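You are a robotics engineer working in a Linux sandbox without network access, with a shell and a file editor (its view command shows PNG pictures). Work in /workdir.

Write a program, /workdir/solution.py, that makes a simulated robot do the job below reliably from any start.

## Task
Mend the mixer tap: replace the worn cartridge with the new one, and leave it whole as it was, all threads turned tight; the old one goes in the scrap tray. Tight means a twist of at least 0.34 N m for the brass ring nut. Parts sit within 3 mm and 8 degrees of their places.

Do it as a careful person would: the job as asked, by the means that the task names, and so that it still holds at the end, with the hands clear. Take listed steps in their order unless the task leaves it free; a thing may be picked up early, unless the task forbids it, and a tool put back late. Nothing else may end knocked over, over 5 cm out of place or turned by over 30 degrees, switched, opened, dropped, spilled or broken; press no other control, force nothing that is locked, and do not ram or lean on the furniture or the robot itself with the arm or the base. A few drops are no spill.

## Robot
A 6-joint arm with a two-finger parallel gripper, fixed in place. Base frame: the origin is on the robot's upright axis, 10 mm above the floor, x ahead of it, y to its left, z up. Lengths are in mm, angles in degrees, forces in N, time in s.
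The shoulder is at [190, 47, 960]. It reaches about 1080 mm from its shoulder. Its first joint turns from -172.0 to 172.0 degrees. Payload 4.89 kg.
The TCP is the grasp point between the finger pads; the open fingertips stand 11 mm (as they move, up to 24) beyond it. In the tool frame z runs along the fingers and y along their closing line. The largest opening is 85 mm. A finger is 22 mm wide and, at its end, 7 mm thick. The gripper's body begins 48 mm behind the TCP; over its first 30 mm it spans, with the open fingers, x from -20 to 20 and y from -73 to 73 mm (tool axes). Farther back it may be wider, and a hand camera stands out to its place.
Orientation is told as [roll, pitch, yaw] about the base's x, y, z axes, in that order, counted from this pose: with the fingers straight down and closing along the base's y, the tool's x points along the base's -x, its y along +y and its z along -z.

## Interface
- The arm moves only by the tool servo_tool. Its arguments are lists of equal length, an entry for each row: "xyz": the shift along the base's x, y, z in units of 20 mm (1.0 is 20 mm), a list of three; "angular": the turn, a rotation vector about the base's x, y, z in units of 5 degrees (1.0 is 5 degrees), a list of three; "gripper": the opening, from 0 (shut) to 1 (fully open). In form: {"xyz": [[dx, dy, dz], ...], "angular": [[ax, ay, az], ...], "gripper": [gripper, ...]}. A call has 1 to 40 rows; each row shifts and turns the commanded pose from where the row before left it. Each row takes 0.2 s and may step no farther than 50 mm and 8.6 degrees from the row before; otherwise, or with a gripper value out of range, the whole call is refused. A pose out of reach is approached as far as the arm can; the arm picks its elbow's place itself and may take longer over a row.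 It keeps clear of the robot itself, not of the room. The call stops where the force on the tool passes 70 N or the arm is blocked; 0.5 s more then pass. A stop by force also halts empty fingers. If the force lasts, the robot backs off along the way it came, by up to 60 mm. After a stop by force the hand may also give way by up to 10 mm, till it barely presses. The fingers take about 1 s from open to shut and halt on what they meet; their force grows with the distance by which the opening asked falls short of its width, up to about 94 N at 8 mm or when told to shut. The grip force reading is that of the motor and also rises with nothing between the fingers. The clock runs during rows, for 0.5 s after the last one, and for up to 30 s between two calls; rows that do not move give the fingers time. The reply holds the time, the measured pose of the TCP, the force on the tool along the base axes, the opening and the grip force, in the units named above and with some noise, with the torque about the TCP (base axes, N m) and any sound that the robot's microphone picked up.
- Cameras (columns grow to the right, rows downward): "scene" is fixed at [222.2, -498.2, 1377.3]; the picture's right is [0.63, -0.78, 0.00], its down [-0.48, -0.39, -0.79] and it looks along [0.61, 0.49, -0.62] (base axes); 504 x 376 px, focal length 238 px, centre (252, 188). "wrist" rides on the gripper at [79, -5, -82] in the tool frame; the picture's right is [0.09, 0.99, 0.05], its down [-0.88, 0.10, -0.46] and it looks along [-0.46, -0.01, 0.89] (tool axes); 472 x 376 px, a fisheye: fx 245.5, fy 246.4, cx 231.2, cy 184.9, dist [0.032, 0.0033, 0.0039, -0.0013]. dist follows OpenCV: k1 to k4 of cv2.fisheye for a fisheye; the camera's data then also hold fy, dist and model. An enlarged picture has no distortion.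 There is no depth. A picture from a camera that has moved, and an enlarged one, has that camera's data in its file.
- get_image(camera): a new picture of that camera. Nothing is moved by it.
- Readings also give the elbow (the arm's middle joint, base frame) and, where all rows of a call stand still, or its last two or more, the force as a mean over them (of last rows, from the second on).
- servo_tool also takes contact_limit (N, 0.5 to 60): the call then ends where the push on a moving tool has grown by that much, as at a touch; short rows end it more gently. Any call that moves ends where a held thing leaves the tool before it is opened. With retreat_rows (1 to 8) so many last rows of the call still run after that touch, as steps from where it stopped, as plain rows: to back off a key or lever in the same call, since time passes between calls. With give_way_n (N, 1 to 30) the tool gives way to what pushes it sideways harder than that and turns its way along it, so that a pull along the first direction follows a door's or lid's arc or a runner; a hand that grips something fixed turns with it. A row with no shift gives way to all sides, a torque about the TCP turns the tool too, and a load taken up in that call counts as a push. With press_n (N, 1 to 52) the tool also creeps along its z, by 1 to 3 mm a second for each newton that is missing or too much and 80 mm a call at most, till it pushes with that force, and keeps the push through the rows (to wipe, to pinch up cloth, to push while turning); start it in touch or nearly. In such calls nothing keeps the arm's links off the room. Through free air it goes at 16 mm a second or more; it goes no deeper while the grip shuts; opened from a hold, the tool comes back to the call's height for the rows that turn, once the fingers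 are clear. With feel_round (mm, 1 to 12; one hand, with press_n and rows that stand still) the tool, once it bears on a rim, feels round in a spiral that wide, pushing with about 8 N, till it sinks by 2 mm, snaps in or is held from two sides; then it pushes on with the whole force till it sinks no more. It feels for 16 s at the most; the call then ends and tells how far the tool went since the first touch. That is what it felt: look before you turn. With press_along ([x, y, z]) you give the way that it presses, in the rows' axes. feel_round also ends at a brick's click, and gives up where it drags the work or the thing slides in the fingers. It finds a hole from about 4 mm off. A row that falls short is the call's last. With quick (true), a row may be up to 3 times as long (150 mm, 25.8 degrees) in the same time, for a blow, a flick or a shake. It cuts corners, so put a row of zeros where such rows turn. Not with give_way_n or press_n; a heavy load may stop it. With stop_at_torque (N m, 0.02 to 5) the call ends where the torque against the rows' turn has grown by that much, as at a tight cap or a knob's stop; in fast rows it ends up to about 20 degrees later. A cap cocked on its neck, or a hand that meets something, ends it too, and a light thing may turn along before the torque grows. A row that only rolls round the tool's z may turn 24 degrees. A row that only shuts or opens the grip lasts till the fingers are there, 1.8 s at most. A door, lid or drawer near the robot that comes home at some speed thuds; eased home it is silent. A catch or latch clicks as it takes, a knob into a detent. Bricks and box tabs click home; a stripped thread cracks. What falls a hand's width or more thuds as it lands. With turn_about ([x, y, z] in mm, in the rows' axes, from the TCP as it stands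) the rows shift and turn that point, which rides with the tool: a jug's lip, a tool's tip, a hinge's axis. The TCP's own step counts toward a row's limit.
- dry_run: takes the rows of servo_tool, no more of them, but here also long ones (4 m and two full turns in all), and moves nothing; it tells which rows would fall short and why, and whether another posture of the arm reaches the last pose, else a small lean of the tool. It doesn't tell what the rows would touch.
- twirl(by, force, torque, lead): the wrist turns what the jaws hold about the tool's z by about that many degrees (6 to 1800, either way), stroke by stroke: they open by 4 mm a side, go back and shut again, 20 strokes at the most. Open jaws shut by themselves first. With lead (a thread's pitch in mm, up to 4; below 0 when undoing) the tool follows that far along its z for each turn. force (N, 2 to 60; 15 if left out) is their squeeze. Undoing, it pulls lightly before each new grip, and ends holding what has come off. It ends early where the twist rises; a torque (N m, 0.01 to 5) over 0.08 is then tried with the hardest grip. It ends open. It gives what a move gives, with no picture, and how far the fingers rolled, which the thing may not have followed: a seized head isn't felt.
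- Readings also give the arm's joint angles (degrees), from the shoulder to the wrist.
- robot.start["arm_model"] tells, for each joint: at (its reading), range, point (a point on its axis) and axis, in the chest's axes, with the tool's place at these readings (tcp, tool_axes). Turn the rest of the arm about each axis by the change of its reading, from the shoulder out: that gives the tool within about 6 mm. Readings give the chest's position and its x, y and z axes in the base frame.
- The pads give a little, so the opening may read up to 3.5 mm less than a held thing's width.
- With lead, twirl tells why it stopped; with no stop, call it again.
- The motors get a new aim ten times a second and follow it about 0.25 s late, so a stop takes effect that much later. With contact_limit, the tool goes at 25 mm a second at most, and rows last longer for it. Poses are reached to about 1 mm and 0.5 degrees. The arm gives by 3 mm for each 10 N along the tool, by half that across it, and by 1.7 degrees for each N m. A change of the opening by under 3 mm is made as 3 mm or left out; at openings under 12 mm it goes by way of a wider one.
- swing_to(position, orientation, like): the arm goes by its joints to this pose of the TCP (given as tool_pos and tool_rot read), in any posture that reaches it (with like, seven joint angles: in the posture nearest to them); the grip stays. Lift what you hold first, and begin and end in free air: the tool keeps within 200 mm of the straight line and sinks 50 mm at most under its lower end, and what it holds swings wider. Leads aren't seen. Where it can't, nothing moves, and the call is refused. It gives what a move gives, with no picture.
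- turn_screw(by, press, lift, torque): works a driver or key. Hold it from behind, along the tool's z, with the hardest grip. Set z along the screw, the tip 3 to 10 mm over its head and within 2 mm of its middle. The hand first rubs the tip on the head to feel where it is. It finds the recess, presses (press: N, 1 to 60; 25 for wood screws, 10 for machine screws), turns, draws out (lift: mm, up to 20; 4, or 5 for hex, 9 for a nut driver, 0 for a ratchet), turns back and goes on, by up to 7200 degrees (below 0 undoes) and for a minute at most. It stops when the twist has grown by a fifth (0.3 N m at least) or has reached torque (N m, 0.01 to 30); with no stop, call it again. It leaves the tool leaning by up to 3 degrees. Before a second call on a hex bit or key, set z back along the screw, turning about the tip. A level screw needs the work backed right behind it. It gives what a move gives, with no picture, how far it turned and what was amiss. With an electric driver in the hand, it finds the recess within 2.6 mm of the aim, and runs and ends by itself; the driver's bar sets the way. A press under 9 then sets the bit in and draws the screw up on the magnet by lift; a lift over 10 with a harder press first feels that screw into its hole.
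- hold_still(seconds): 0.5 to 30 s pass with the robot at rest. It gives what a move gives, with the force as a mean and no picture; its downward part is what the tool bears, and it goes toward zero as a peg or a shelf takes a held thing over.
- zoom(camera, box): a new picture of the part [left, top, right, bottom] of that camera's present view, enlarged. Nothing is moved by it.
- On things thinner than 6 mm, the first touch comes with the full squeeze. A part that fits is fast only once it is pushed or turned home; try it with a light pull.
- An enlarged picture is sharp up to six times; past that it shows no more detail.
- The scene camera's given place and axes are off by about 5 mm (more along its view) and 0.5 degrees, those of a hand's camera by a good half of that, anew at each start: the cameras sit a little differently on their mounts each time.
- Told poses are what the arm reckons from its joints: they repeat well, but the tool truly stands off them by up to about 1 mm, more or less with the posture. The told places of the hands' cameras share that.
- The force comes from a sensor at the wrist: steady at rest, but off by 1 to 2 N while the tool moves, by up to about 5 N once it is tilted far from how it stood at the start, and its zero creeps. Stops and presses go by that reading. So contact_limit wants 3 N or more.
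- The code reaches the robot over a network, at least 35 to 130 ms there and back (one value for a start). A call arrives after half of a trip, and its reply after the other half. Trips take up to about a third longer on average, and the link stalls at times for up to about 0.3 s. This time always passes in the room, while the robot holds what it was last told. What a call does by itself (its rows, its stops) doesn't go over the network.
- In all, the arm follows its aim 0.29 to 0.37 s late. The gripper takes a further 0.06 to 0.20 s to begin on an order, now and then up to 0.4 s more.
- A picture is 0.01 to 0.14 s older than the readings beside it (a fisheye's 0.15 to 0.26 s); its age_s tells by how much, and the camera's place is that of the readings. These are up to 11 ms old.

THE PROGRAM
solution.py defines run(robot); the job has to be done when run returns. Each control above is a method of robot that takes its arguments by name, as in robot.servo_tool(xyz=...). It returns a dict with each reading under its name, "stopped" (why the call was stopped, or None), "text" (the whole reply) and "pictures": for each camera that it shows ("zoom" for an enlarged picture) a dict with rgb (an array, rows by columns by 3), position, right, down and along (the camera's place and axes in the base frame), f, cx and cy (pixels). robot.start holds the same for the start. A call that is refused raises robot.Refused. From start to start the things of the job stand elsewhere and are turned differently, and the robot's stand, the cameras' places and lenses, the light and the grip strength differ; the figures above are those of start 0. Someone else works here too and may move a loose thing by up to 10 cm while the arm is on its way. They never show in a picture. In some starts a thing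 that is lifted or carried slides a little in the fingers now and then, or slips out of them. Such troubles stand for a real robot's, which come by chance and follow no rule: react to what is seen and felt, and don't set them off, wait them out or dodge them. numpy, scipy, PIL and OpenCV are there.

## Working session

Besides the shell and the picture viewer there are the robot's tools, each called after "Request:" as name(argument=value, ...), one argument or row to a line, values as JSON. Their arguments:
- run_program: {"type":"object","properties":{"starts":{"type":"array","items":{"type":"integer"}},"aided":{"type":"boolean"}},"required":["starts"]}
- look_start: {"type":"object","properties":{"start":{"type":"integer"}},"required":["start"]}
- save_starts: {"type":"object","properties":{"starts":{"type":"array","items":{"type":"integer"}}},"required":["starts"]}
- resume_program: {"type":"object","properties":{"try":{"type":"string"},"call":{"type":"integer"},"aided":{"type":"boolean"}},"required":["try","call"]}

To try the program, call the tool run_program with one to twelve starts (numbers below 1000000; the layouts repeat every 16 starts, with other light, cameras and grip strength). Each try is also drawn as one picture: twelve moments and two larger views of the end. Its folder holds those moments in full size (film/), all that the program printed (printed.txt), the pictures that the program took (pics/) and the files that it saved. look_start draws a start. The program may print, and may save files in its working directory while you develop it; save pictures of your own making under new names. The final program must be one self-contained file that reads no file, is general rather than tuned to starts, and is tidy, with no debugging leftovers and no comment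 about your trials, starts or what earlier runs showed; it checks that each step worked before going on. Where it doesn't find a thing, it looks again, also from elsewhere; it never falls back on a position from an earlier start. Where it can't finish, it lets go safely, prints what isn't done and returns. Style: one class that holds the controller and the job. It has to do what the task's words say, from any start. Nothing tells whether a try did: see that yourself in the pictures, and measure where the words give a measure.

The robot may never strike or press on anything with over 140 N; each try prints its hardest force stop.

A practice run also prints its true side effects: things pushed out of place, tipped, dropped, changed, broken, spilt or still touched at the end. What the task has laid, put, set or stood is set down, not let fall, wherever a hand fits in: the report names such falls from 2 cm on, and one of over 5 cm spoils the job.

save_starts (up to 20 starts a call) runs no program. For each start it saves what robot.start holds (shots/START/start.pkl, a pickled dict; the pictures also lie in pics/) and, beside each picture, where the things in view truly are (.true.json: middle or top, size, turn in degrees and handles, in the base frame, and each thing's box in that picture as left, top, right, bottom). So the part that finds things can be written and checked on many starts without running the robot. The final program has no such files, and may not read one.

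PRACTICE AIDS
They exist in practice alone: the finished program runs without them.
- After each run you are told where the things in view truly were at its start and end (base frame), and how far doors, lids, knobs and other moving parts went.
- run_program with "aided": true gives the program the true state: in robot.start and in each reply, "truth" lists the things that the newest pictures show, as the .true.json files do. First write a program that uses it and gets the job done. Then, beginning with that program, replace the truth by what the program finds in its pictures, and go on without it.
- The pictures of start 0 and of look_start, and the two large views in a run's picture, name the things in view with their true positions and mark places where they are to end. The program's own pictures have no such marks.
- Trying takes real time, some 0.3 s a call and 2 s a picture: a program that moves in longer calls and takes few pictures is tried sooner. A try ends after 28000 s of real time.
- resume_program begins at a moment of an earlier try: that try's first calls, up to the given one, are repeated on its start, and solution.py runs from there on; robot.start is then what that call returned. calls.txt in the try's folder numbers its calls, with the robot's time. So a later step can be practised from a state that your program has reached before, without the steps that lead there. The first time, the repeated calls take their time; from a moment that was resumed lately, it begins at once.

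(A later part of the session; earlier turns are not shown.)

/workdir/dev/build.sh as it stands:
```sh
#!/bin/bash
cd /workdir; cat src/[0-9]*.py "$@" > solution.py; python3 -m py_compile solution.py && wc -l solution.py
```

```bash
cd /workdir && cat src/70_handling.py
```

```text
    # Finding parts

    def level_under(self, spot):
        if beyond_plate(self.tap, spot) < 0:
            return to_world(self.tap, PLATE_TOP * UP)[2]
        return self.tap.p[2] + TRAY_FLOOR * (beyond_tray(self.tray, spot) < 0)

    def believable(self, view, part, place, share=0.55):
        """Whether a fit is close enough, of the right colour, and not inside anything else."""
        edges = to_world(place, part.shape.edges[:, :3])
        clash = any(inside(shape, to_local(other, edges), 3).mean() > 0.12 for shape, other in self.screens(part))
        return place.share >= share and not clash and colour_fits(view, part, place)

    def recheck(self, part):
        """Measures a part anew from where the hand is. Gives whether it is still about where it was."""
        view = self.look(points_of(part)[::9], 16)
        place = locate([view], part, [part.place], lattice(((2, 0, 0), 4), ((0, 2, 0), 4)), AT_REST, self.screens(part))
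        if not self.believable(view, part, place):
            return False
        part.place = squared_up(part, with_lugs([view], place, self.screens(part)) if part is self.new else place)
        return True

    def search_round(self, views, part, spot, radius):
        """The best fit of a part that rests, any way up, near a spot."""
        shifts = lattice(((3, 0, 0), int(radius / 3)), ((0, 3, 0), int(radius / 3)))
        spot, yaw = at_height(spot, self.level_under(spot)), heading(part.place.R[:, 0]) if part.place else 0
        places = [resting(part, euler(yaw) @ R, self.tap.scale, spot) for R in stances(part)]
        place = locate(views, part, places, shifts, AT_REST, self.screens(part), tries=6)
        return place if place.share > 0.7 else self.search_askew(views, part, place)

    def search_askew(self, views, part, place):
        """The frame given, or one leaning on something nearby if that fits clearly better."""
        leans = lattice(((13, 0, 0), 3), ((0, 13, 0), 3))
        places = [carried(place, frame(middle_of(part, place)), frame(middle_of(part, place), turn(lean))) for lean in leans]
        shifts = lattice(((3, 0, 0), 4), ((0, 3, 0), 4), (6 * UP, 2))
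        askew = locate(views, part, places, shifts, ANYHOW, self.screens(part), tries=6)
        return askew if askew.score > 1.15 * place.score else place

    def search_tap(self, views, part):
        """The best fit of a part that sits on the tap, home or not."""
        seats = [self.seat_of(part, spin) for spin in (range(0, 360, 6) if part is self.lever else (0,))]
        shifts = lattice(((3, 0, 0), 2), ((0, 3, 0), 2), (3 * UP, 6)) + 15 * UP
        place = locate(views, part, seats, shifts, ON_TAP, self.screens(part))
        return place if place.share > 0.7 else self.search_askew(views, part, place)

    def inspect(self, part):
        """Measures a part from two sides, near where it is thought to be. Gives whether it is there."""
        views, middle = [], middle_of(part)
        for turned_by in (70, -20):
            if not self.go_over(middle, 80, turned_by, part):
                return False
            views.append(self.look(points_of(part)[::9], 28))
        place = self.search_tap(views, part) if self.on_tap(part) else self.search_round(views, part, middle, 24)
        if part is self.new:
            place = with_lugs(views, place, self.screens(part))
        part.place = squared_up(part, place) if self.believable(views[-1], part, place, 0.5) else None
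        return part.place is not None

    def guesses(self, part):
        """Places where a missing part may be, as seen from here, the likeliest first."""
        found, glance = [], self.glance()
        spots = strangers(glance, self.room([part]))[:4] + [(self.tap.p, 70), (self.tray.p, 45)]
        if part is self.new and self.spot_new([glance]) is not None:
            spots.insert(0, (part.place.p, 45))
        for spot, radius in spots:
            view = self.look(spot + 40 * UP, radius + 50)
            places = [self.search_round([view], part, spot, min(radius, 75))]
            if spot is self.tap.p:
                places.append(self.search_tap([view], part))
            found += [place for place in places if self.believable(view, part, place, 0.42)]
            if any(place.share > 0.7 for place in found):
                break
        return sorted(found, key=lambda place: -place.score)[:2]

    def find(self, part):
        """Finds a part: where it was last, and failing that from several places over the table."""
        self.set_fingers(self.WIDE)
        last = at_height(middle_of(part) if part.place else self.tap.p, self.tap.p[2])
        if part.place and self.inspect(part):
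            return
        ways = euler(self.bearing(self.tap.p))
        stands = [(last, 190, 0), (last, 230, 120), (last, 230, -120)]
        stands += [(self.tap.p + ways @ (-40, aside, 0), 300, 0) for aside in (0, -200, 200, -380, 380)]
        for stand in stands:
            for guess in self.guesses(part) if self.go_over(*stand) else ():
                part.place = guess
                if self.inspect(part):
                    return
        raise Failure(f"the {part.name} wasn't found")

    def find_tray(self):
        """Measures the tray anew, since it is loose too."""
        self.set_fingers(self.WIDE)
        for rise, turned_by in ((170, 0), (280, 60), (280, -60)):
            self.go_over(self.tray.p, rise, turned_by)
            for tray in trays_in([self.glance()], level_grid(self.tray.p, 220, 3))[:1]:
                if np.abs(np.sort(tray.scale) - np.sort(self.tray.scale)).max() < 9:
                    self.tray = tray if apart(tray.p, self.tray.p) > 7 else self.tray
                    return

    # Picking up and setting down

    def pose_for(self, grip, place):
        """The tool's pose at which a part, held so, has that frame."""
        return carried(frame(), grip, place)

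    def shortfall(self, room, pose, points, rise):
        """A cost for poor clearance at a pose and above it; infinite if the arm can't be there."""
        poses = [pose, shifted(pose, rise)]
        if not all(reachable(self.arm, p, 3) for p in poses):
            return np.inf
        gap = min(clearance(room, self.arm, p, points) for p in poses)
        return np.inf if gap < 3 else max(0, 26 - gap) ** 2 / 4 + abs(roll_of(self.arm, pose)) / 20

    def rest_cost(self, part, grip, opening):
        return min([np.inf] + [way[0] for way in ways_to_rest(part, grip, self.hand(opening))])

    def ranked_grasps(self, part, place, use):
        """The grasps of a part, the best first. use(part, grip, opening) gives the cost of what is to follow."""
        ranked = []
        for grasp in grasps(part, place):
            grip, opening = carried(place, grasp, frame()), grasp.width + 12
            if grasp.cost < np.inf and not inside(self.hand(opening), to_world(grip, part.points[::6])).any():
                ranked.append(changed(grasp, cost=grasp.cost + use(part, grip, opening)))
        return sorted(ranked, key=lambda grasp: grasp.cost)

    def choose_grasp(self, part, use):
        """The best grasp of a part that there is room for, and the opening to come with."""
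        on_tap = self.on_tap(part)
        room = self.room([part], 0 if on_tap else points_of(part)[:, 2].min() - self.tap.p[2], column=not on_tap)
        least, best = np.inf, None
        for grasp, (spare, narrow) in itertools.product(self.ranked_grasps(part, part.place, use), ((16, 0), (7, 25))):
            if grasp.cost < least:
                opening = min(self.WIDE, grasp.width + spare)
                cost = grasp.cost + narrow + self.shortfall(room, grasp, self.hand(opening).points, -45 * grasp.R[:, 2])
                if cost < least:
                    least, best = cost, (grasp, opening)
        if not best:
            raise Upset(f"there is no room to grasp the {part.name}")
        return best

    def reach_for(self, part, use):
        """Brings the open fingers round a part, looking once more just before. Gives the grasp's width."""
        grasp, self.opening = self.choose_grasp(part, use)
        approach = fingertip(self.opening) + 10 - to_local(grasp, points_of(part))[:, 2].min()
        self.travel(within_reach(self.arm, drawn_back(grasp, min(approach, 62))))
        before = middle_of(part)
        if not self.recheck(part):
            raise Upset(f"the {part.name} has been moved")
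        if not self.on_tap(part):
            grasp = shifted(grasp, at_height(middle_of(part) - before, 0))
            self.move(shifted(self.aim, at_height(middle_of(part) - before, 0)))
        if self.touch_down(grasp, 6) > 5:
            raise Upset(f"the fingers met something at the {part.name}")
        return grasp.width

    def take_hold(self, part, width):
        self.set_fingers(width - self.SQUEEZE)
        self.held, self.grip = part, carried(part.place, self.pose(), frame())

    def pick_up(self, part, use):
        """Lifts a part from the table, or draws it off the tap."""
        on_tap = self.on_tap(part)
        width = self.reach_for(part, use)
        self.take_hold(part, width)
        if on_tap:
            self.draw_off(part, width)
        else:
            self.move(within_reach(self.arm, shifted(self.aim, 14 * UP)), pace=5)
        self.check_grip()

    def draw_off(self, part, width):
        clear = to_world(self.tap, (self.worn.seat + self.worn.height) * UP)[2] + 8 - part.place.p[2]
        start = self.aim
        self.set_fingers(self.opening if part is self.nut else 0)
        self.move(shifted(start, 28 * UP), pace=4)
        self.opening = width - self.SQUEEZE
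        self.move(shifted(start, (36 if part.shape is CARTRIDGE else max(clear, 30)) * UP), pace=8)

    def check_grip(self):
        """Measures how the held part sits in the fingers. Gives how far it has shifted since the last time."""
        part, tool = self.held, self.pose()
        part.place = carried(self.grip, frame(), tool)
        if not self.gripping():
            raise Upset(f"the {part.name} isn't in the fingers")
        view, others = self.look(points_of(part)[::9], 14 if part is self.lever else 28), self.screens(part)
        x, y, z = tool.R.T
        place = locate([view], part, [part.place], lattice((2 * x, 2), (2 * y, 1), (2 * z, 2)), IN_FINGERS, others, tool.R)
        if place.share < 0.7:
            middle = frame(middle_of(part))
            places = [carried(changed(part.place, R=part.place.R @ euler(spin)), middle, changed(middle, R=turn(y * pitch)))
                      for pitch in range(-63, 64, 7) for spin in (range(-16, 17, 8) if part is self.lever else (0,))]
            slid = locate([view], part, places, lattice((2.5 * x, 9), (2.5 * z, 9)) + 12 * z, IN_FINGERS, others, tool.R, 6)
            place = slid if slid.score > 1.12 * place.score else place
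        if place.share < 0.4:
            raise Upset(f"the {part.name} isn't seen in the fingers")
        shift = np.linalg.norm(points_of(part, place) - points_of(part), axis=1).max()
        part.place, self.grip = place, carried(place, tool, frame())
        return shift

    def carry(self, plan, rise):
        """Takes the held part to a rise over the pose that plan() gives, anew if it slides on the way. Gives that pose."""
        for _ in range(4):
            goal = plan()
            self.travel(shifted(goal, rise * UP))
            wanted = carried(self.grip, frame(), goal)
            if self.check_grip() < 4:
                goal = self.pose_for(self.grip, wanted)
                self.move(shifted(goal, rise * UP))
                self.trim()
                return goal
        raise Upset(f"the {self.held.name} keeps sliding in the fingers")

    def free_spots(self, room):
        """Open places on the table for putting a part aside, the handiest first."""
        grid = room.grid
        away, out = np.linalg.norm(grid - self.tap.p, axis=2), np.linalg.norm((grid - self.arm.root)[..., :2], axis=2)
        cost = (away + 0.5 * np.linalg.norm(grid - self.aim.p, axis=2) + 6 * np.maximum(0, 80 - room.distances[0])
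                + 6 * np.maximum(0, 95 - room.inset) + 3 * np.maximum(0, abs(out - 680) - 130))
        for spot in self.shunned:
            cost += 900 * (np.linalg.norm((grid - spot)[..., :2], axis=2) < 80)
        return [grid[cell] for cell in peaks(-cost, 7, 12) if room.distances[0][cell] > 40 and room.inset[cell] > 45]

    def plan_rest(self, in_tray=False):
        """The tool's pose that rests the held part, as upright as can be, in the tray or on an open place.

        Where it can't be stood up at once, it is left so that there is room for the next grasp.
        """
        part, room, points = self.held, self.room(floor=TRAY_FLOOR), self.load(self.opening + 16)
        spots = [at_height(self.tray.p, self.tap.p[2] + TRAY_FLOOR)] if in_tray else self.free_spots(room)
        for _, stance, R in ways_to_rest(part, self.grip, self.hand(self.opening + 16)):
            lying = frame((0, 0, 0), R @ self.grip.R, self.tap.scale)
            sequel = self.ranked_grasps(part, lying, self.rest_cost)[:1] if stance and not in_tray else []
            options = [(np.inf,)]
            for (rank, spot), yaw in itertools.product(enumerate(spots), range(0, 360, 15)):
                place = resting(part, euler(yaw) @ lying.R, self.tap.scale, spot)
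                pose = self.pose_for(self.grip, place)
                pose = shifted(pose, max(0, spot[2] - to_world(pose, points)[:, 2].min()) * UP)
                cost = 8 * rank + self.shortfall(room, pose, points, 50 * UP) + length(turn_between(self.aim, pose)) / 10
                for grasp in sequel:
                    cost += min(300, self.shortfall(room, carried(grasp, lying, place), self.hand().points, 50 * UP))
                if in_tray or room.inset[cells_of(room, points_of(part, place))].min() > 12:
                    options.append((cost, len(options), pose))
            if min(options)[0] < np.inf:
                return min(options)[2]
        raise Upset(f"there is no room to set the {part.name} down")

    def set_down(self, in_tray=False):
        goal = self.carry(lambda: self.plan_rest(in_tray), 40 if in_tray else 16)
        short = self.touch_down(shifted(goal, -9 * UP), 4)
        if not 1.5 < short < 24:
            self.shunned.append(goal.p)
            self.move(shifted(self.aim, 20 * UP), pace=8)
            raise Upset(f"the {self.held.name} didn't come to rest where it should")
        self.let_go()

    def let_go(self):
        """Opens the fingers and draws them back past the part."""
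        part, width = self.held, self.reading["grip_width"]
        part.place, self.held = carried(self.grip, frame(), self.pose()), None
        self.set_fingers(width + 7)
        self.set_fingers(width + 15)
        back = fingertip(self.opening) + 8 - to_world(self.grip, part.points)[:, 2].min()
        self.move(within_reach(self.arm, drawn_back(self.aim, min(back, 60))), pace=8)
```

```bash
cd /workdir && cat src/80_job.py; cat dev/trace.py; cat dev/edit.py; dev/build.sh dev/trace.py
```

```text
    # Work at the tap

    def seating(self, room, part, grip, opening):
        """The cost and pose of the best way to hold a part, gripped so, in its seat."""
        poses = [self.pose_for(grip, self.seat_of(part, spin)) for spin in part.spins]
        costs = [self.shortfall(room, pose, self.hand(opening).points, 70 * UP) for pose in poses]
        costs[0] -= 30 * (part is self.dome)
        return min(costs), poses[int(np.argmin(costs))]

    def offer(self, part):
        """Puts an upright part on the tap and pushes it as far as it readily goes."""
        room = self.room([part], column=False)

        def plan():
            cost, pose = self.seating(room, part, self.grip, self.opening + 16)
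            if cost == np.inf:
                raise Upset(f"the {part.name} sits too badly in the fingers")
            return pose

        self.pick_up(part, lambda *hold: min(500, self.seating(room, *hold)[0]))
        tall = part is self.nut or part is self.dome
        goal = self.carry(plan, (74 if tall else 36) * self.tap.scale[2])
        if tall:
            wanted = carried(self.grip, frame(), goal)
            self.touch_down(shifted(goal, 46 * self.tap.scale[2] * UP))
            self.check_grip()
            goal = self.pose_for(self.grip, wanted)
            self.move(shifted(goal, 46 * self.tap.scale[2] * UP), pace=5)
            self.trim()
        self.zero_force()
        self.touch_down(shifted(goal, 6 * UP), 4)
        self.push(10, goal.p[2] - 3)
        if self.pose().p[2] - goal.p[2] < part.fit and part is not self.nut and "snap" not in self.heard:
            self.set_fingers(0)
            self.push(self.FIRM, goal.p[2] - 3)
        if part is self.new:
            self.find_slots(goal.p[2])
        self.ease()
        self.let_go()

    def zero_force(self):
        self.drive([], still=3)
        self.tare, self.heard = self.tare + self.force(), ""

    def find_slots(self, home):
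        """Turns the new cartridge a little either way while its lugs stand on the rim beside their slots."""
        spun = 0
        for spin in (4, -4, 9, -9):
            if not 2.5 < self.pose().p[2] - home < 8:
                break
            self.ease()
            self.move(carried(self.aim, self.tap, changed(self.tap, R=euler(spin - spun) @ self.tap.R)), pace=2)
            spun = spin
            self.push(self.FIRM, home - 3)

    def stroke(self, grasp):
        """The ends of the widest turn that the hand has room for at a grasp on the tap."""
        room, rolls = self.room([self.nut], column=False), np.arange(-155, 156, 10)
        poses = [pose_from(self.arm, grasp.p, -UP, roll) for roll in rolls]
        gaps = np.array([clearance(room, self.arm, pose, self.hand(grasp.width + 12).points) for pose in poses])
        for margin in (18, 12, 6):
            labels, count = ndimage.label(gaps >= margin)
            run = rolls[labels == 1 + np.bincount(labels, minlength=2)[1:].argmax()]
            if len(run) > 5:
                return run[0], run[-1]
        raise Failure("there is no room to turn the ring nut")

    def roll_to(self, roll, rise=0.0, pace=20, **options):
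        """Turns the hand about its own axis to an angle of the last joint."""
        start, angle = self.aim, roll - roll_of(self.arm, self.aim)
        shares = np.linspace(0, 1, int(abs(angle) / pace) + 2)[1:]
        return self.drive([frame(start.p + t * rise * UP, start.R @ euler(t * angle)) for t in shares], **options)

    def reach_nut(self, end):
        """Brings the open fingers round the ring nut at one end (0 or 1) of their stroke. Gives its width and the stroke."""
        place = changed(self.seat_of(self.nut), p=at_height(self.tap.p, self.nut.place.p[2]))
        grasp = next(grasps(self.nut, place, (0,)))
        ends = self.stroke(grasp)
        pose = pose_from(self.arm, grasp.p, -UP, ends[end])
        self.opening = grasp.width + 12
        self.travel(shifted(pose, 45 * UP))
        self.trim()
        self.zero_force()
        if self.touch_down(pose, 6) > 4:
            raise Upset("the fingers met something at the ring nut")
        return grasp.width, ends

    def unscrew(self):
        """Undoes the ring nut stroke by stroke, with a light pull after each, and lifts it off."""
        width, (left, right) = self.reach_nut(1)
        gain = self.THREAD * (right - left) / 360
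        for _ in range(int(2900 / (right - left))):
            self.set_fingers(width - 5)
            self.move(shifted(self.aim, 1.5 * UP), still=0)
            self.roll_to(left, gain)
            self.nut.place = shifted(self.nut.place, gain * UP)
            self.move(shifted(self.aim, 5 * UP))
            if self.force()[2] > -3.5:
                self.nut.place = shifted(self.nut.place, 6 * UP)
                self.take_hold(self.nut, width)
                self.draw_off(self.nut, width)
                self.check_grip()
                return
            self.move(shifted(self.aim, -6.5 * UP), still=0)
            self.set_fingers(width + 12)
            self.roll_to(right, still=0)
        raise Upset("the ring nut doesn't come off")

    def screw_on(self):
        """Runs the ring nut down its thread and tightens it. Gives whether the torque was reached."""
        width, (left, right) = self.reach_nut(0)
        gain = self.THREAD * (right - left) / 360
        for _ in range(int(2900 / (right - left))):
            self.set_fingers(width - 4)
            self.move(shifted(self.aim, -1.5 * UP), still=0)
            snug = self.roll_to(right, -gain, pace=8, stop_at_torque=0.2)
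            self.set_fingers(width + 12)
            self.roll_to((left + right) / 2 - 20 if snug else left, 0 if snug else 1.5)
            if snug:
                self.note(self.robot.twirl(by=40, force=40, torque=self.TIGHT, lead=self.THREAD))
                tight, self.aim = "torque asked for" in self.reading["text"], self.pose()
                self.set_fingers(width + 12)
                if tight:
                    self.move(drawn_back(self.aim, 45), pace=10)
                    return True
        self.move(drawn_back(self.aim, 45), pace=10)
        return False

    def press_on(self, part):
        """Presses a part down with the fingertips. Gives whether it snapped in or withstood the whole push."""
        self.set_fingers(28 * self.tap.scale[0] if part is self.dome else 0)
        top = at_height(self.tap.p, to_world(part.place, part.height * UP)[2] + fingertip(self.opening))
        room = self.room([part], column=False)
        poses = [tool_pose(top, yaw) for yaw in range(0, 360, 15)]
        pose = min(poses, key=lambda p: self.shortfall(room, p, self.hand().points, 30 * UP))
        self.travel(shifted(pose, 32 * UP))
        self.zero_force()
        self.touch_down(pose)
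        self.push(self.FIRM, pose.p[2] - self.proud(part) - 5)
        home = "snap" in self.heard or self.force()[2] > self.FIRM
        self.ease()
        self.set_fingers(self.opening + 12)
        self.move(shifted(pose, 32 * UP), pace=8)
        return home

    # The steps

    def put_aside(self):
        """Brings the held part over an open place, unless it still sits on the tap."""
        self.held.place = carried(self.grip, frame(), self.pose())
        if not self.on_tap(self.held) or self.held.place.p[2] > self.seat_of(self.held).p[2] + 8:
            self.travel(shifted(self.plan_rest(), 45 * UP))

    def recover(self):
        """After an upset: lets things settle, lowers what is still held until it rests, and backs the hand off."""
        self.note(self.robot.hold_still(seconds=1.5))
        self.aim = self.pose()
        for action in (self.put_aside, lambda: self.touch_down(changed(self.aim, p=at_height(self.aim.p, self.tap.p[2])), 4)):
            with suppress(Upset):
                if self.held and self.gripping():
                    action()
        if self.held:
            self.held.place, self.held = carried(self.grip, frame(), self.pose()), None
        with suppress(Upset):
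            self.set_fingers(self.reading["grip_width"] + 12)
            self.try_for(drawn_back(self.aim, 45))

    def persist(self, step, *arguments):
        """Repeats a step until it reports that it is done."""
        for _ in range(self.ATTEMPTS):
            try:
                if step(*arguments):
                    return
            except Upset as upset:
                print(f"Trying again: {upset}")
                self.recover()
        raise Failure("it didn't work in several attempts")

    def stands_free(self, part):
        return tilt_of(part.place) < 8 and part.place.p[2] < self.tap.p[2] + 8 and beyond_tray(self.tray, part.place.p) > 0

    def take_off(self, part):
        """One attempt at getting the lever, dome or ring nut to stand on the table."""
        self.find(part)
        if self.stands_free(part):
            return True
        if part is self.nut and self.proud(part) < part.fit:
            self.unscrew()
        else:
            self.pick_up(part, self.rest_cost)
        self.set_down()
        return False

    def scrap(self):
        """One attempt at getting the worn cartridge into the tray."""
        self.find_tray()
        self.find(self.worn)
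        points = points_of(self.worn)
        if beyond_tray(self.tray, points).max() < 0 and points[:, 2].min() < self.tap.p[2] + 10:
            return True
        self.pick_up(self.worn, lambda *hold: 0)
        self.set_down(in_tray=True)
        return False

    def proud(self, part):
        """How high a part stands over its seat; infinite if it isn't squarely on the tap."""
        seat = self.seat_of(part)
        askew = min(abs(wrap(heading(part.place.R[:, 0]) - heading(seat.R[:, 0]) - spin)) for spin in part.spins)
        if not self.on_tap(part) or tilt_of(part.place) > 8 or (part is self.lever and askew > 4):
            return np.inf
        return part.place.p[2] - seat.p[2]

    def put_on(self, part):
        """One attempt at getting a part home on the tap."""
        self.find(part)
        proud = self.proud(part)
        if proud < (2.8 if part.fast else 1.5 if part is self.new else -np.inf):
            return True
        if proud < part.fit and not part.fast:
            part.fast = self.screw_on() if part is self.nut else self.press_on(part)
        elif part is self.nut and part.fast:
            part.fast = False
            self.unscrew()
            self.set_down()
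        elif tilt_of(part.place) > 25:
            self.pick_up(part, self.rest_cost)
            self.set_down()
        else:
            part.fast = False
            self.offer(part)
            part.fast = "snap" in self.heard
        return False

    def mend(self):
        steps = [(f"taking off the {part.name}", self.take_off, part) for part in (self.lever, self.dome, self.nut)]
        steps.append(("scrapping the worn cartridge", self.scrap))
        steps += [(f"fitting the {part.name}", self.put_on, part) for part in (self.new, self.nut, self.dome, self.lever)]
        steps.append(("the last look into the tray", self.scrap))
        try:
            self.survey()
            while steps:
                self.persist(*steps[0][1:])
                steps.pop(0)
            print("The tap is mended.")
        except (Failure, Upset, self.robot.Refused) as trouble:
            print(f"Stopped: {trouble}. Not done: {', '.join(step[0] for step in steps)}.")
            self.recover()
        if self.chart:
            with suppress(Upset):
                self.go_over(self.tap.p - 80 * towards(self.bearing(self.tap.p)), 300)


def run(robot):
    TapMender(robot).mend()


# ---- dev tracing (appended by dev/build.sh dev/trace.py)
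import pickle, time, traceback, zlib
np.set_printoptions(suppress=True, linewidth=220, precision=1)
NAMES = {'lever': 'tap lever', 'dome': 'chrome dome', 'ring nut': 'brass ring nut'}
def brief(x):
    if isinstance(x, Record):
        if hasattr(x, 'name'): return x.name
        if hasattr(x, 'p'): return f"<{x.p} t{tilt_of(x):.0f} y{heading(x.R[:, 0]):.0f}" + (f" s{x.share:.2f}>" if hasattr(x, 'share') else '>')
        return f"v{getattr(x, 'n', '')}"
    if isinstance(x, (list, tuple)): return '[' + ' '.join(brief(a) for a in x) + ']'
    if callable(x): return 'f'
    return f'{x:.1f}' if isinstance(x, float) else str(x)
class Traced(TapMender):
    def __init__(s, robot):
        s.f = open('log.txt', 'w'); s.depth = 0; s.truth = {}; s.views = []; s.events = []; s.calls = 0; s.t0 = time.time(); s.fresh = set()
        class Spy:
            start, Refused = robot.start, robot.Refused
            def __getattr__(_, name):
                def call(**kw):
                    s.calls += 1; rep = getattr(robot, name)(**kw)
                    if 'pictures' in rep and rep['pictures']:
                        s.fresh = {t['name'] for t in rep.get('truth') or []}
                        for t in rep.get('truth') or []: s.truth[t['name']] = t
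                    return rep
                return call
        super().__init__(Spy())
    def log(s, *a): print(f"{s.calls:4d} {' '*s.depth}", *a, file=s.f, flush=True)
    def view_of(s, picture):
        v = super().view_of(picture); v.n = len(s.views)
        s.views.append(dict({k: x for k, x in vars(v).items() if k not in ('tone', 'cache', 'rgb')}, jpg=cv2.imencode('.jpg', v.rgb, [1, 96, cv2.IMWRITE_JPEG_SAMPLING_FACTOR, cv2.IMWRITE_JPEG_SAMPLING_FACTOR_444])[1], call=s.calls, truth={k: s.truth[k] for k in s.fresh}))
        return v
    def note(s, rep):
        aim = s.aim; stop = super().note(rep); F = s.force()
        extra = [l[:130] for l in rep['text'].split('\n') if 'heard' in l or 'out of reach' in l]
        if stop or extra or length(F) > 3.5: s.log('.', np.array(rep['tool_pos']), 'off', rep['tool_pos'] - aim.p, 'F', F, 'T', rep['torque'], 'g', rep['grip_width'], rep['grip_force'], (stop or '')[:70], *extra)
        return stop
    def err(s, part):
        n = NAMES.get(part.name, part.name); t = s.truth.get(n)
        if not t or not part.place: return f"truth {t and t['centre']} {t and t['tilt']}"
        c = to_world(part.place, (part.points.min(0) + part.points.max(0))/2)
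        return f"{'ERR' if n in s.fresh else 'old'} {c - t['centre']} tilt {tilt_of(part.place):.0f}/{t['tilt']} yaw {wrap(heading(part.place.R[:, 0]) - t['yaw'] - 90, 360/len(part.spins)):.0f}"
    def dump(s):
        pickle.dump(dict(views=s.views, events=s.events, tap=s.tap, tray=s.tray, chart=s.chart and changed(s.chart, grid=None), mount=s.mount, truth=s.truth, start={k: v for k, v in s.robot.start.items() if k != 'pictures'}), open('trace.pkl', 'wb'))
def spy(name, quiet=False):
    def method(s, *a, **kw):
        if not quiet: s.log(name, *[brief(x) for x in a], *[f'{k}={brief(v)}' for k, v in kw.items()])
        s.depth += 1; n0 = len(s.views); part = s.held if name == 'check_grip' else a[0] if name in ('recheck', 'inspect') else None; before = part and part.place
        if name == 'check_grip': before = carried(s.grip, frame(), s.pose())
        r = 'raised'
        try: r = getattr(TapMender, name)(s, *a, **kw)
        except (Upset, Failure) as e: s.log('!!', name, str(e)[:90]); raise
        finally:
            s.depth -= 1
            if part:
                s.log('=', name, part.name, brief(r), brief(part.place), f'v{n0}', s.err(part))
                s.events.append(dict(kind=name, part=part.name, before=before, place=part.place, result=r, views=list(range(n0, len(s.views))), others={p.name: p.place for p in s.placed(part)}))
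        if not part and r is not None: s.log('=', name, brief(r))
        if name == 'survey':
            s.log('tap', brief(s.tap), s.tap.scale*100, f'{s.tap.score:.2f}', 'mount', s.mount, s.err(s.dome), 'tray', brief(s.tray))
        return r
    setattr(Traced, name, method)
for n in 'survey find pick_up set_down offer unscrew screw_on press_on recover take_off scrap put_on find_slots guesses'.split(): spy(n)
for n in 'find_tap recheck inspect check_grip choose_grasp stroke proud touch_down search_round search_tap'.split(): spy(n, True)
def run(robot):
    job = Traced(robot)
    import io, contextlib; out = io.StringIO()
    try:
        with contextlib.redirect_stdout(out): job.mend()
        rows = out.getvalue().splitlines(); job.log('\n'.join(['PRINTED'] + rows)); print(len(rows) - 1, 'retries;', rows[-1][:70])
    except Exception: job.log(traceback.format_exc()); print(traceback.format_exc()[-900:])
    job.dump(); print('calls', job.calls, 'pics', len(job.views), 'real', int(time.time() - job.t0))
import glob
def sub(old,new,count=1):
    hits=[f for f in sorted(glob.glob('/workdir/src/*.py'))+['/workdir/dev/trace.py'] if old in open(f).read()]
    assert len(hits)==1,(len(hits),old[:60]); s=open(hits[0]).read(); assert count==0 or s.count(old)==count,(s.count(old),old[:60])
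    open(hits[0],'w').write(s.replace(old,new))
def redef(name,new):
    import re
    for f in sorted(glob.glob('/workdir/src/*.py')):
        s=open(f).read(); m=re.search(r'^( *)def '+name+r'\(',s,re.M)
        if m:
            ind=len(m.group(1)); e=re.search(r'\n\n+(?= {0,%d}\S)'%ind,s[m.start():]); end=m.start()+e.start() if e else len(s.rstrip('\n'))
            if new: s=s[:m.start()]+new.strip('\n')+s[end:]
            else: s=s[:m.start()].rstrip('\n')+s[end:]
            open(f,'w').write(s); return
    raise KeyError(name)
1932 solution.py
```

Request:
run_program(
  starts=[32,33,34,35,36,37,38,39,40,41,42,43],
  aided=true,
)

```text
start 32: the program ran to its end; ended at 526 s after 239 calls; force stops 0; side effects: none; picture: runs/024_start32/film.png
truly, at the start (base frame, mm): new cartridge middle [933.0, -264.0, 788.0], turned -32.0 degrees; chrome dome middle [888.0, -180.0, 844.0], turned -86.0 degrees; tap lever middle [857.0, -182.0, 883.0], turned -86.0 degrees; scrap top [815.0, 5.0, 756.0], turned -78.0 degrees; scrap tray middle [815.0, 5.0, 766.0], turned -78.0 degrees
truly, at the end (base frame, mm): new cartridge middle [933.0, -264.0, 788.0], turned -32.0 degrees; brass ring nut middle [888.0, -180.0, 842.0], turned -86.0 degrees; chrome dome middle [753.0, -120.0, 771.0], turned -120.0 degrees; tap lever middle [767.0, -326.0, 768.0], turned -90.0 degrees; worn cartridge middle [888.0, -180.0, 851.0], turned -86.0 degrees; scrap top [819.0, -3.0, 756.0], turned -79.0 degrees; scrap tray middle [819.0, -3.0, 766.0], turned -79.0 degrees; enamel toothpaste tube middle [835.0, -423.0, 829.0], turned -65.0 degrees; leaflet middle [1138.0, -80.0, 870.0], turned -93.0 degrees
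12 retries; Stopped: it didn't work in several attempts. Not done: taking off the 
calls 239 pics 82 real 448

start 33: the program ran to its end; ended at 917 s after 441 calls; force stops 0; side effects: none; picture: runs/024_start33/film.png
truly, at the start (base frame, mm): new cartridge middle [888.0, -405.0, 706.0], turned 177.0 degrees; chrome dome middle [868.0, -277.0, 759.0], turned -90.0 degrees; tap lever middle [839.0, -277.0, 797.0], turned -90.0 degrees; scrap top [819.0, -58.0, 676.0], turned -53.0 degrees
truly, at the end (base frame, mm): chrome dome middle [868.0, -277.0, 759.0], turned -92.0 degrees; tap lever middle [839.0, -276.0, 797.0], turned -91.0 degrees; worn cartridge middle [821.0, -55.0, 710.0], turned -89.0 degrees; scrap top [819.0, -58.0, 676.0], turned -53.0 degrees; scrap tray middle [819.0, -58.0, 686.0], turned -53.0 degrees; leaflet middle [1099.0, -182.0, 794.0], turned -76.0 degrees
0 retries; The tap is mended.
calls 441 pics 85 real 848

start 34: the program ran to its end; ended at 844 s after 404 calls; force stops 0; side effects: none; picture: runs/024_start34/film.png
truly, at the start (base frame, mm): new cartridge middle [848.0, -347.0, 776.0], turned -172.0 degrees; chrome dome middle [728.0, -351.0, 839.0], turned -91.0 degrees; tap lever middle [694.0, -350.0, 883.0], turned -91.0 degrees; scrap top [720.0, -43.0, 741.0], turned -82.0 degrees
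truly, at the end (base frame, mm): chrome dome middle [728.0, -351.0, 839.0], turned -91.0 degrees; tap lever middle [694.0, -350.0, 883.0], turned -92.0 degrees; worn cartridge middle [723.0, -41.0, 780.0], turned -88.0 degrees; scrap top [720.0, -43.0, 741.0], turned -82.0 degrees; tropical insect spray can middle [761.0, -551.0, 814.0], turned 119.0 degrees; scrap tray middle [720.0, -43.0, 751.0], turned -82.0 degrees; leaflet middle [1041.0, -367.0, 874.0], turned -101.0 degrees
0 retries; The tap is mended.
calls 404 pics 85 real 757

start 35: the program ran to its end; ended at 1039 s after 452 calls; force stops 0; side effects: none; picture: runs/024_start35/film.png
truly, at the start (base frame, mm): new cartridge middle [28.0, -814.0, 872.0], turned 175.0 degrees; chrome dome middle [195.0, -736.0, 934.0], turned -140.0 degrees; tap lever middle [173.0, -710.0, 978.0], turned -140.0 degrees; scrap top [405.0, -557.0, 836.0], turned -180.0 degrees; spare pink toilet roll middle [655.0, -425.0, 885.0], turned -149.0 degrees; scrap tray middle [405.0, -557.0, 847.0], turned -180.0 degrees
truly, at the end (base frame, mm): new cartridge middle [28.0, -814.0, 872.0], turned 175.0 degrees; brass ring nut middle [195.0, -736.0, 932.0], turned -140.0 degrees; chrome dome middle [16.0, -697.0, 854.0], turned -149.0 degrees; tap lever middle [225.0, -538.0, 850.0], turned -135.0 degrees; worn cartridge middle [195.0, -736.0, 942.0], turned -140.0 degrees; scrap top [405.0, -557.0, 836.0], turned -180.0 degrees; leaflet middle [336.0, -908.0, 978.0], turned -140.0 degrees; scrap tray middle [405.0, -557.0, 847.0], turned -180.0 degrees
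12 retries; Stopped: it didn't work in several attempts. Not done: taking off the 
calls 452 pics 217 real 957

start 36: the program ran to its end; ended at 1156 s after 559 calls; force stops 0; side effects: none; picture: runs/024_start36/film.png
truly, at the start (base frame, mm): new cartridge middle [708.0, 91.0, 692.0], turned -11.0 degrees; chrome dome middle [667.0, 308.0, 751.0], turned -47.0 degrees; tap lever middle [644.0, 286.0, 793.0], turned -47.0 degrees; scrap top [482.0, 443.0, 658.0], turned -35.0 degrees
truly, at the end (base frame, mm): chrome dome middle [667.0, 308.0, 751.0], turned -44.0 degrees; tap lever middle [643.0, 286.0, 793.0], turned -48.0 degrees; worn cartridge middle [483.0, 446.0, 696.0], turned -44.0 degrees; scrap top [482.0, 443.0, 658.0], turned -35.0 degrees; scrap tray middle [482.0, 443.0, 667.0], turned -35.0 degrees; leaflet middle [909.0, 390.0, 776.0], turned -38.0 degrees
4 retries; The tap is mended.
calls 559 pics 163 real 1052

start 37: the program ran to its end; ended at 873 s after 430 calls; force stops 0; side effects: none; picture: runs/024_start37/film.png
truly, at the start (base frame, mm): new cartridge middle [978.0, -161.0, 682.0], turned -79.0 degrees; chrome dome middle [851.0, -226.0, 737.0], turned -91.0 degrees; tap lever middle [822.0, -225.0, 776.0], turned -91.0 degrees; scrap top [886.0, -11.0, 650.0], turned -68.0 degrees; tropical insect spray can middle [710.0, -89.0, 715.0], turned -48.0 degrees
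truly, at the end (base frame, mm): chrome dome middle [851.0, -226.0, 737.0], turned -86.0 degrees; tap lever middle [822.0, -224.0, 776.0], turned -92.0 degrees; worn cartridge middle [888.0, -11.0, 686.0], turned -74.0 degrees; scrap top [886.0, -11.0, 650.0], turned -68.0 degrees; tropical insect spray can middle [710.0, -89.0, 715.0], turned -48.0 degrees; scrap tray middle [886.0, -11.0, 660.0], turned -68.0 degrees; leaflet middle [1122.0, -226.0, 769.0], turned -95.0 degrees
0 retries; The tap is mended.
calls 430 pics 107 real 809

start 38: the program ran to its end; ended at 868 s after 415 calls; force stops 0; side effects: none; picture: runs/024_start38/film.png
truly, at the start (base frame, mm): new cartridge middle [835.0, -343.0, 869.0], turned -45.0 degrees; chrome dome middle [824.0, -214.0, 932.0], turned -90.0 degrees; tap lever middle [790.0, -214.0, 973.0], turned -90.0 degrees; scrap top [826.0, -1.0, 834.0], turned -102.0 degrees
truly, at the end (base frame, mm): chrome dome middle [824.0, -214.0, 930.0], turned -90.0 degrees; tap lever middle [790.0, -214.0, 973.0], turned -89.0 degrees; worn cartridge middle [829.0, 2.0, 873.0], turned -87.0 degrees; scrap top [826.0, -1.0, 834.0], turned -102.0 degrees; scrap tray middle [826.0, -1.0, 844.0], turned -102.0 degrees; leaflet middle [1121.0, -154.0, 973.0], turned -81.0 degrees
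0 retries; The tap is mended.
calls 415 pics 91 real 775

start 39: the program ran to its end; ended at 647 s after 304 calls; force stops 0; side effects: none; picture: runs/024_start39/film.png
truly, at the start (base frame, mm): new cartridge middle [682.0, -378.0, 722.0], turned 136.0 degrees; chrome dome middle [791.0, -218.0, 779.0], turned -89.0 degrees; tap lever middle [761.0, -219.0, 819.0], turned -89.0 degrees; scrap top [780.0, 8.0, 689.0], turned -112.0 degrees
truly, at the end (base frame, mm): new cartridge middle [791.0, -218.0, 786.0], turned 91.0 degrees; brass ring nut middle [791.0, -218.0, 777.0], turned -142.0 degrees; chrome dome middle [666.0, -98.0, 705.0], turned -90.0 degrees; tap lever middle [754.0, -347.0, 702.0], turned -120.0 degrees; worn cartridge middle [782.0, 10.0, 726.0], turned -89.0 degrees; scrap top [780.0, 8.0, 689.0], turned -112.0 degrees; leaflet middle [984.0, -286.0, 820.0], turned -99.0 degrees; scrap tray middle [780.0, 8.0, 699.0], turned -112.0 degrees
0 retries; Stopped: there is no room to turn the ring nut. Not done: fitting the 
calls 304 pics 73 real 587

start 40: the program ran to its end; ended at 569 s after 263 calls; force stops 0; side effects: none; picture: runs/024_start40/film.png
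truly, at the start (base frame, mm): new cartridge middle [856.0, -470.0, 798.0], turned 158.0 degrees; chrome dome middle [821.0, -303.0, 851.0], turned -93.0 degrees; tap lever middle [792.0, -302.0, 888.0], turned -93.0 degrees; scrap top [741.0, -24.0, 768.0], turned -56.0 degrees
truly, at the end (base frame, mm): new cartridge middle [856.0, -470.0, 798.0], turned 158.0 degrees; brass ring nut middle [821.0, -303.0, 849.0], turned -93.0 degrees; chrome dome middle [736.0, -444.0, 782.0], turned -90.0 degrees; tap lever middle [821.0, -163.0, 779.0], turned -90.0 degrees; worn cartridge middle [821.0, -303.0, 857.0], turned -93.0 degrees; scrap top [746.0, -21.0, 768.0], turned -55.0 degrees; scrap tray middle [746.0, -21.0, 778.0], turned -55.0 degrees; leaflet middle [1111.0, -301.0, 888.0], turned -80.0 degrees
12 retries; Stopped: it didn't work in several attempts. Not done: taking off the 
calls 263 pics 100 real 519

start 41: the program ran to its end; ended at 784 s after 384 calls; force stops 0; side effects: none; picture: runs/024_start41/film.png
truly, at the start (base frame, mm): new cartridge middle [715.0, -322.0, 676.0], turned -92.0 degrees; chrome dome middle [814.0, -216.0, 731.0], turned -85.0 degrees; tap lever middle [783.0, -219.0, 770.0], turned -85.0 degrees; scrap top [789.0, 45.0, 644.0], turned -99.0 degrees; tropical insect spray can middle [648.0, -161.0, 709.0], turned 37.0 degrees
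truly, at the end (base frame, mm): chrome dome middle [814.0, -216.0, 731.0], turned -84.0 degrees; tap lever middle [784.0, -219.0, 770.0], turned -84.0 degrees; worn cartridge middle [791.0, 47.0, 679.0], turned -72.0 degrees; scrap top [789.0, 45.0, 644.0], turned -99.0 degrees; tropical insect spray can middle [648.0, -161.0, 709.0], turned 37.0 degrees; scrap tray middle [789.0, 45.0, 653.0], turned -99.0 degrees; spare pink toilet roll middle [791.0, -487.0, 686.0], turned 88.0 degrees; leaflet middle [1081.0, -163.0, 755.0], turned -87.0 degrees
0 retries; The tap is mended.
calls 384 pics 83 real 714

start 42: the program ran to its end; ended at 748 s after 375 calls; force stops 0; side effects: none; picture: runs/024_start42/film.png
truly, at the start (base frame, mm): new cartridge middle [848.0, -200.0, 693.0], turned -166.0 degrees; chrome dome middle [793.0, -102.0, 747.0], turned -87.0 degrees; tap lever middle [762.0, -104.0, 786.0], turned -87.0 degrees; scrap top [630.0, 16.0, 662.0], turned -87.0 degrees; scrap tray middle [630.0, 16.0, 672.0], turned -87.0 degrees; mint foot cream tube middle [848.0, 51.0, 719.0], turned 159.0 degrees
truly, at the end (base frame, mm): chrome dome middle [793.0, -102.0, 747.0], turned -84.0 degrees; tap lever middle [762.0, -103.0, 786.0], turned -87.0 degrees; worn cartridge middle [632.0, 19.0, 697.0], turned -90.0 degrees; scrap top [630.0, 16.0, 662.0], turned -87.0 degrees; mint foot cream tube middle [848.0, 51.0, 719.0], turned 159.0 degrees; scrap tray middle [630.0, 16.0, 672.0], turned -87.0 degrees; leaflet middle [1036.0, -124.0, 777.0], turned -101.0 degrees
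0 retries; The tap is mended.
calls 375 pics 83 real 685

start 43: the program ran to its end; ended at 848 s after 412 calls; force stops 0; side effects: none; picture: runs/024_start43/film.png
truly, at the start (base frame, mm): new cartridge middle [785.0, -379.0, 819.0], turned 99.0 degrees; chrome dome middle [821.0, -234.0, 879.0], turned -93.0 degrees; tap lever middle [788.0, -232.0, 922.0], turned -93.0 degrees; scrap top [716.0, 47.0, 784.0], turned -48.0 degrees
truly, at the end (base frame, mm): chrome dome middle [821.0, -234.0, 879.0], turned -94.0 degrees; tap lever middle [788.0, -232.0, 922.0], turned -94.0 degrees; worn cartridge middle [718.0, 49.0, 823.0], turned -89.0 degrees; scrap top [716.0, 47.0, 784.0], turned -48.0 degrees; scrap tray middle [716.0, 47.0, 794.0], turned -48.0 degrees
0 retries; The tap is mended.
calls 412 pics 83 real 763
```

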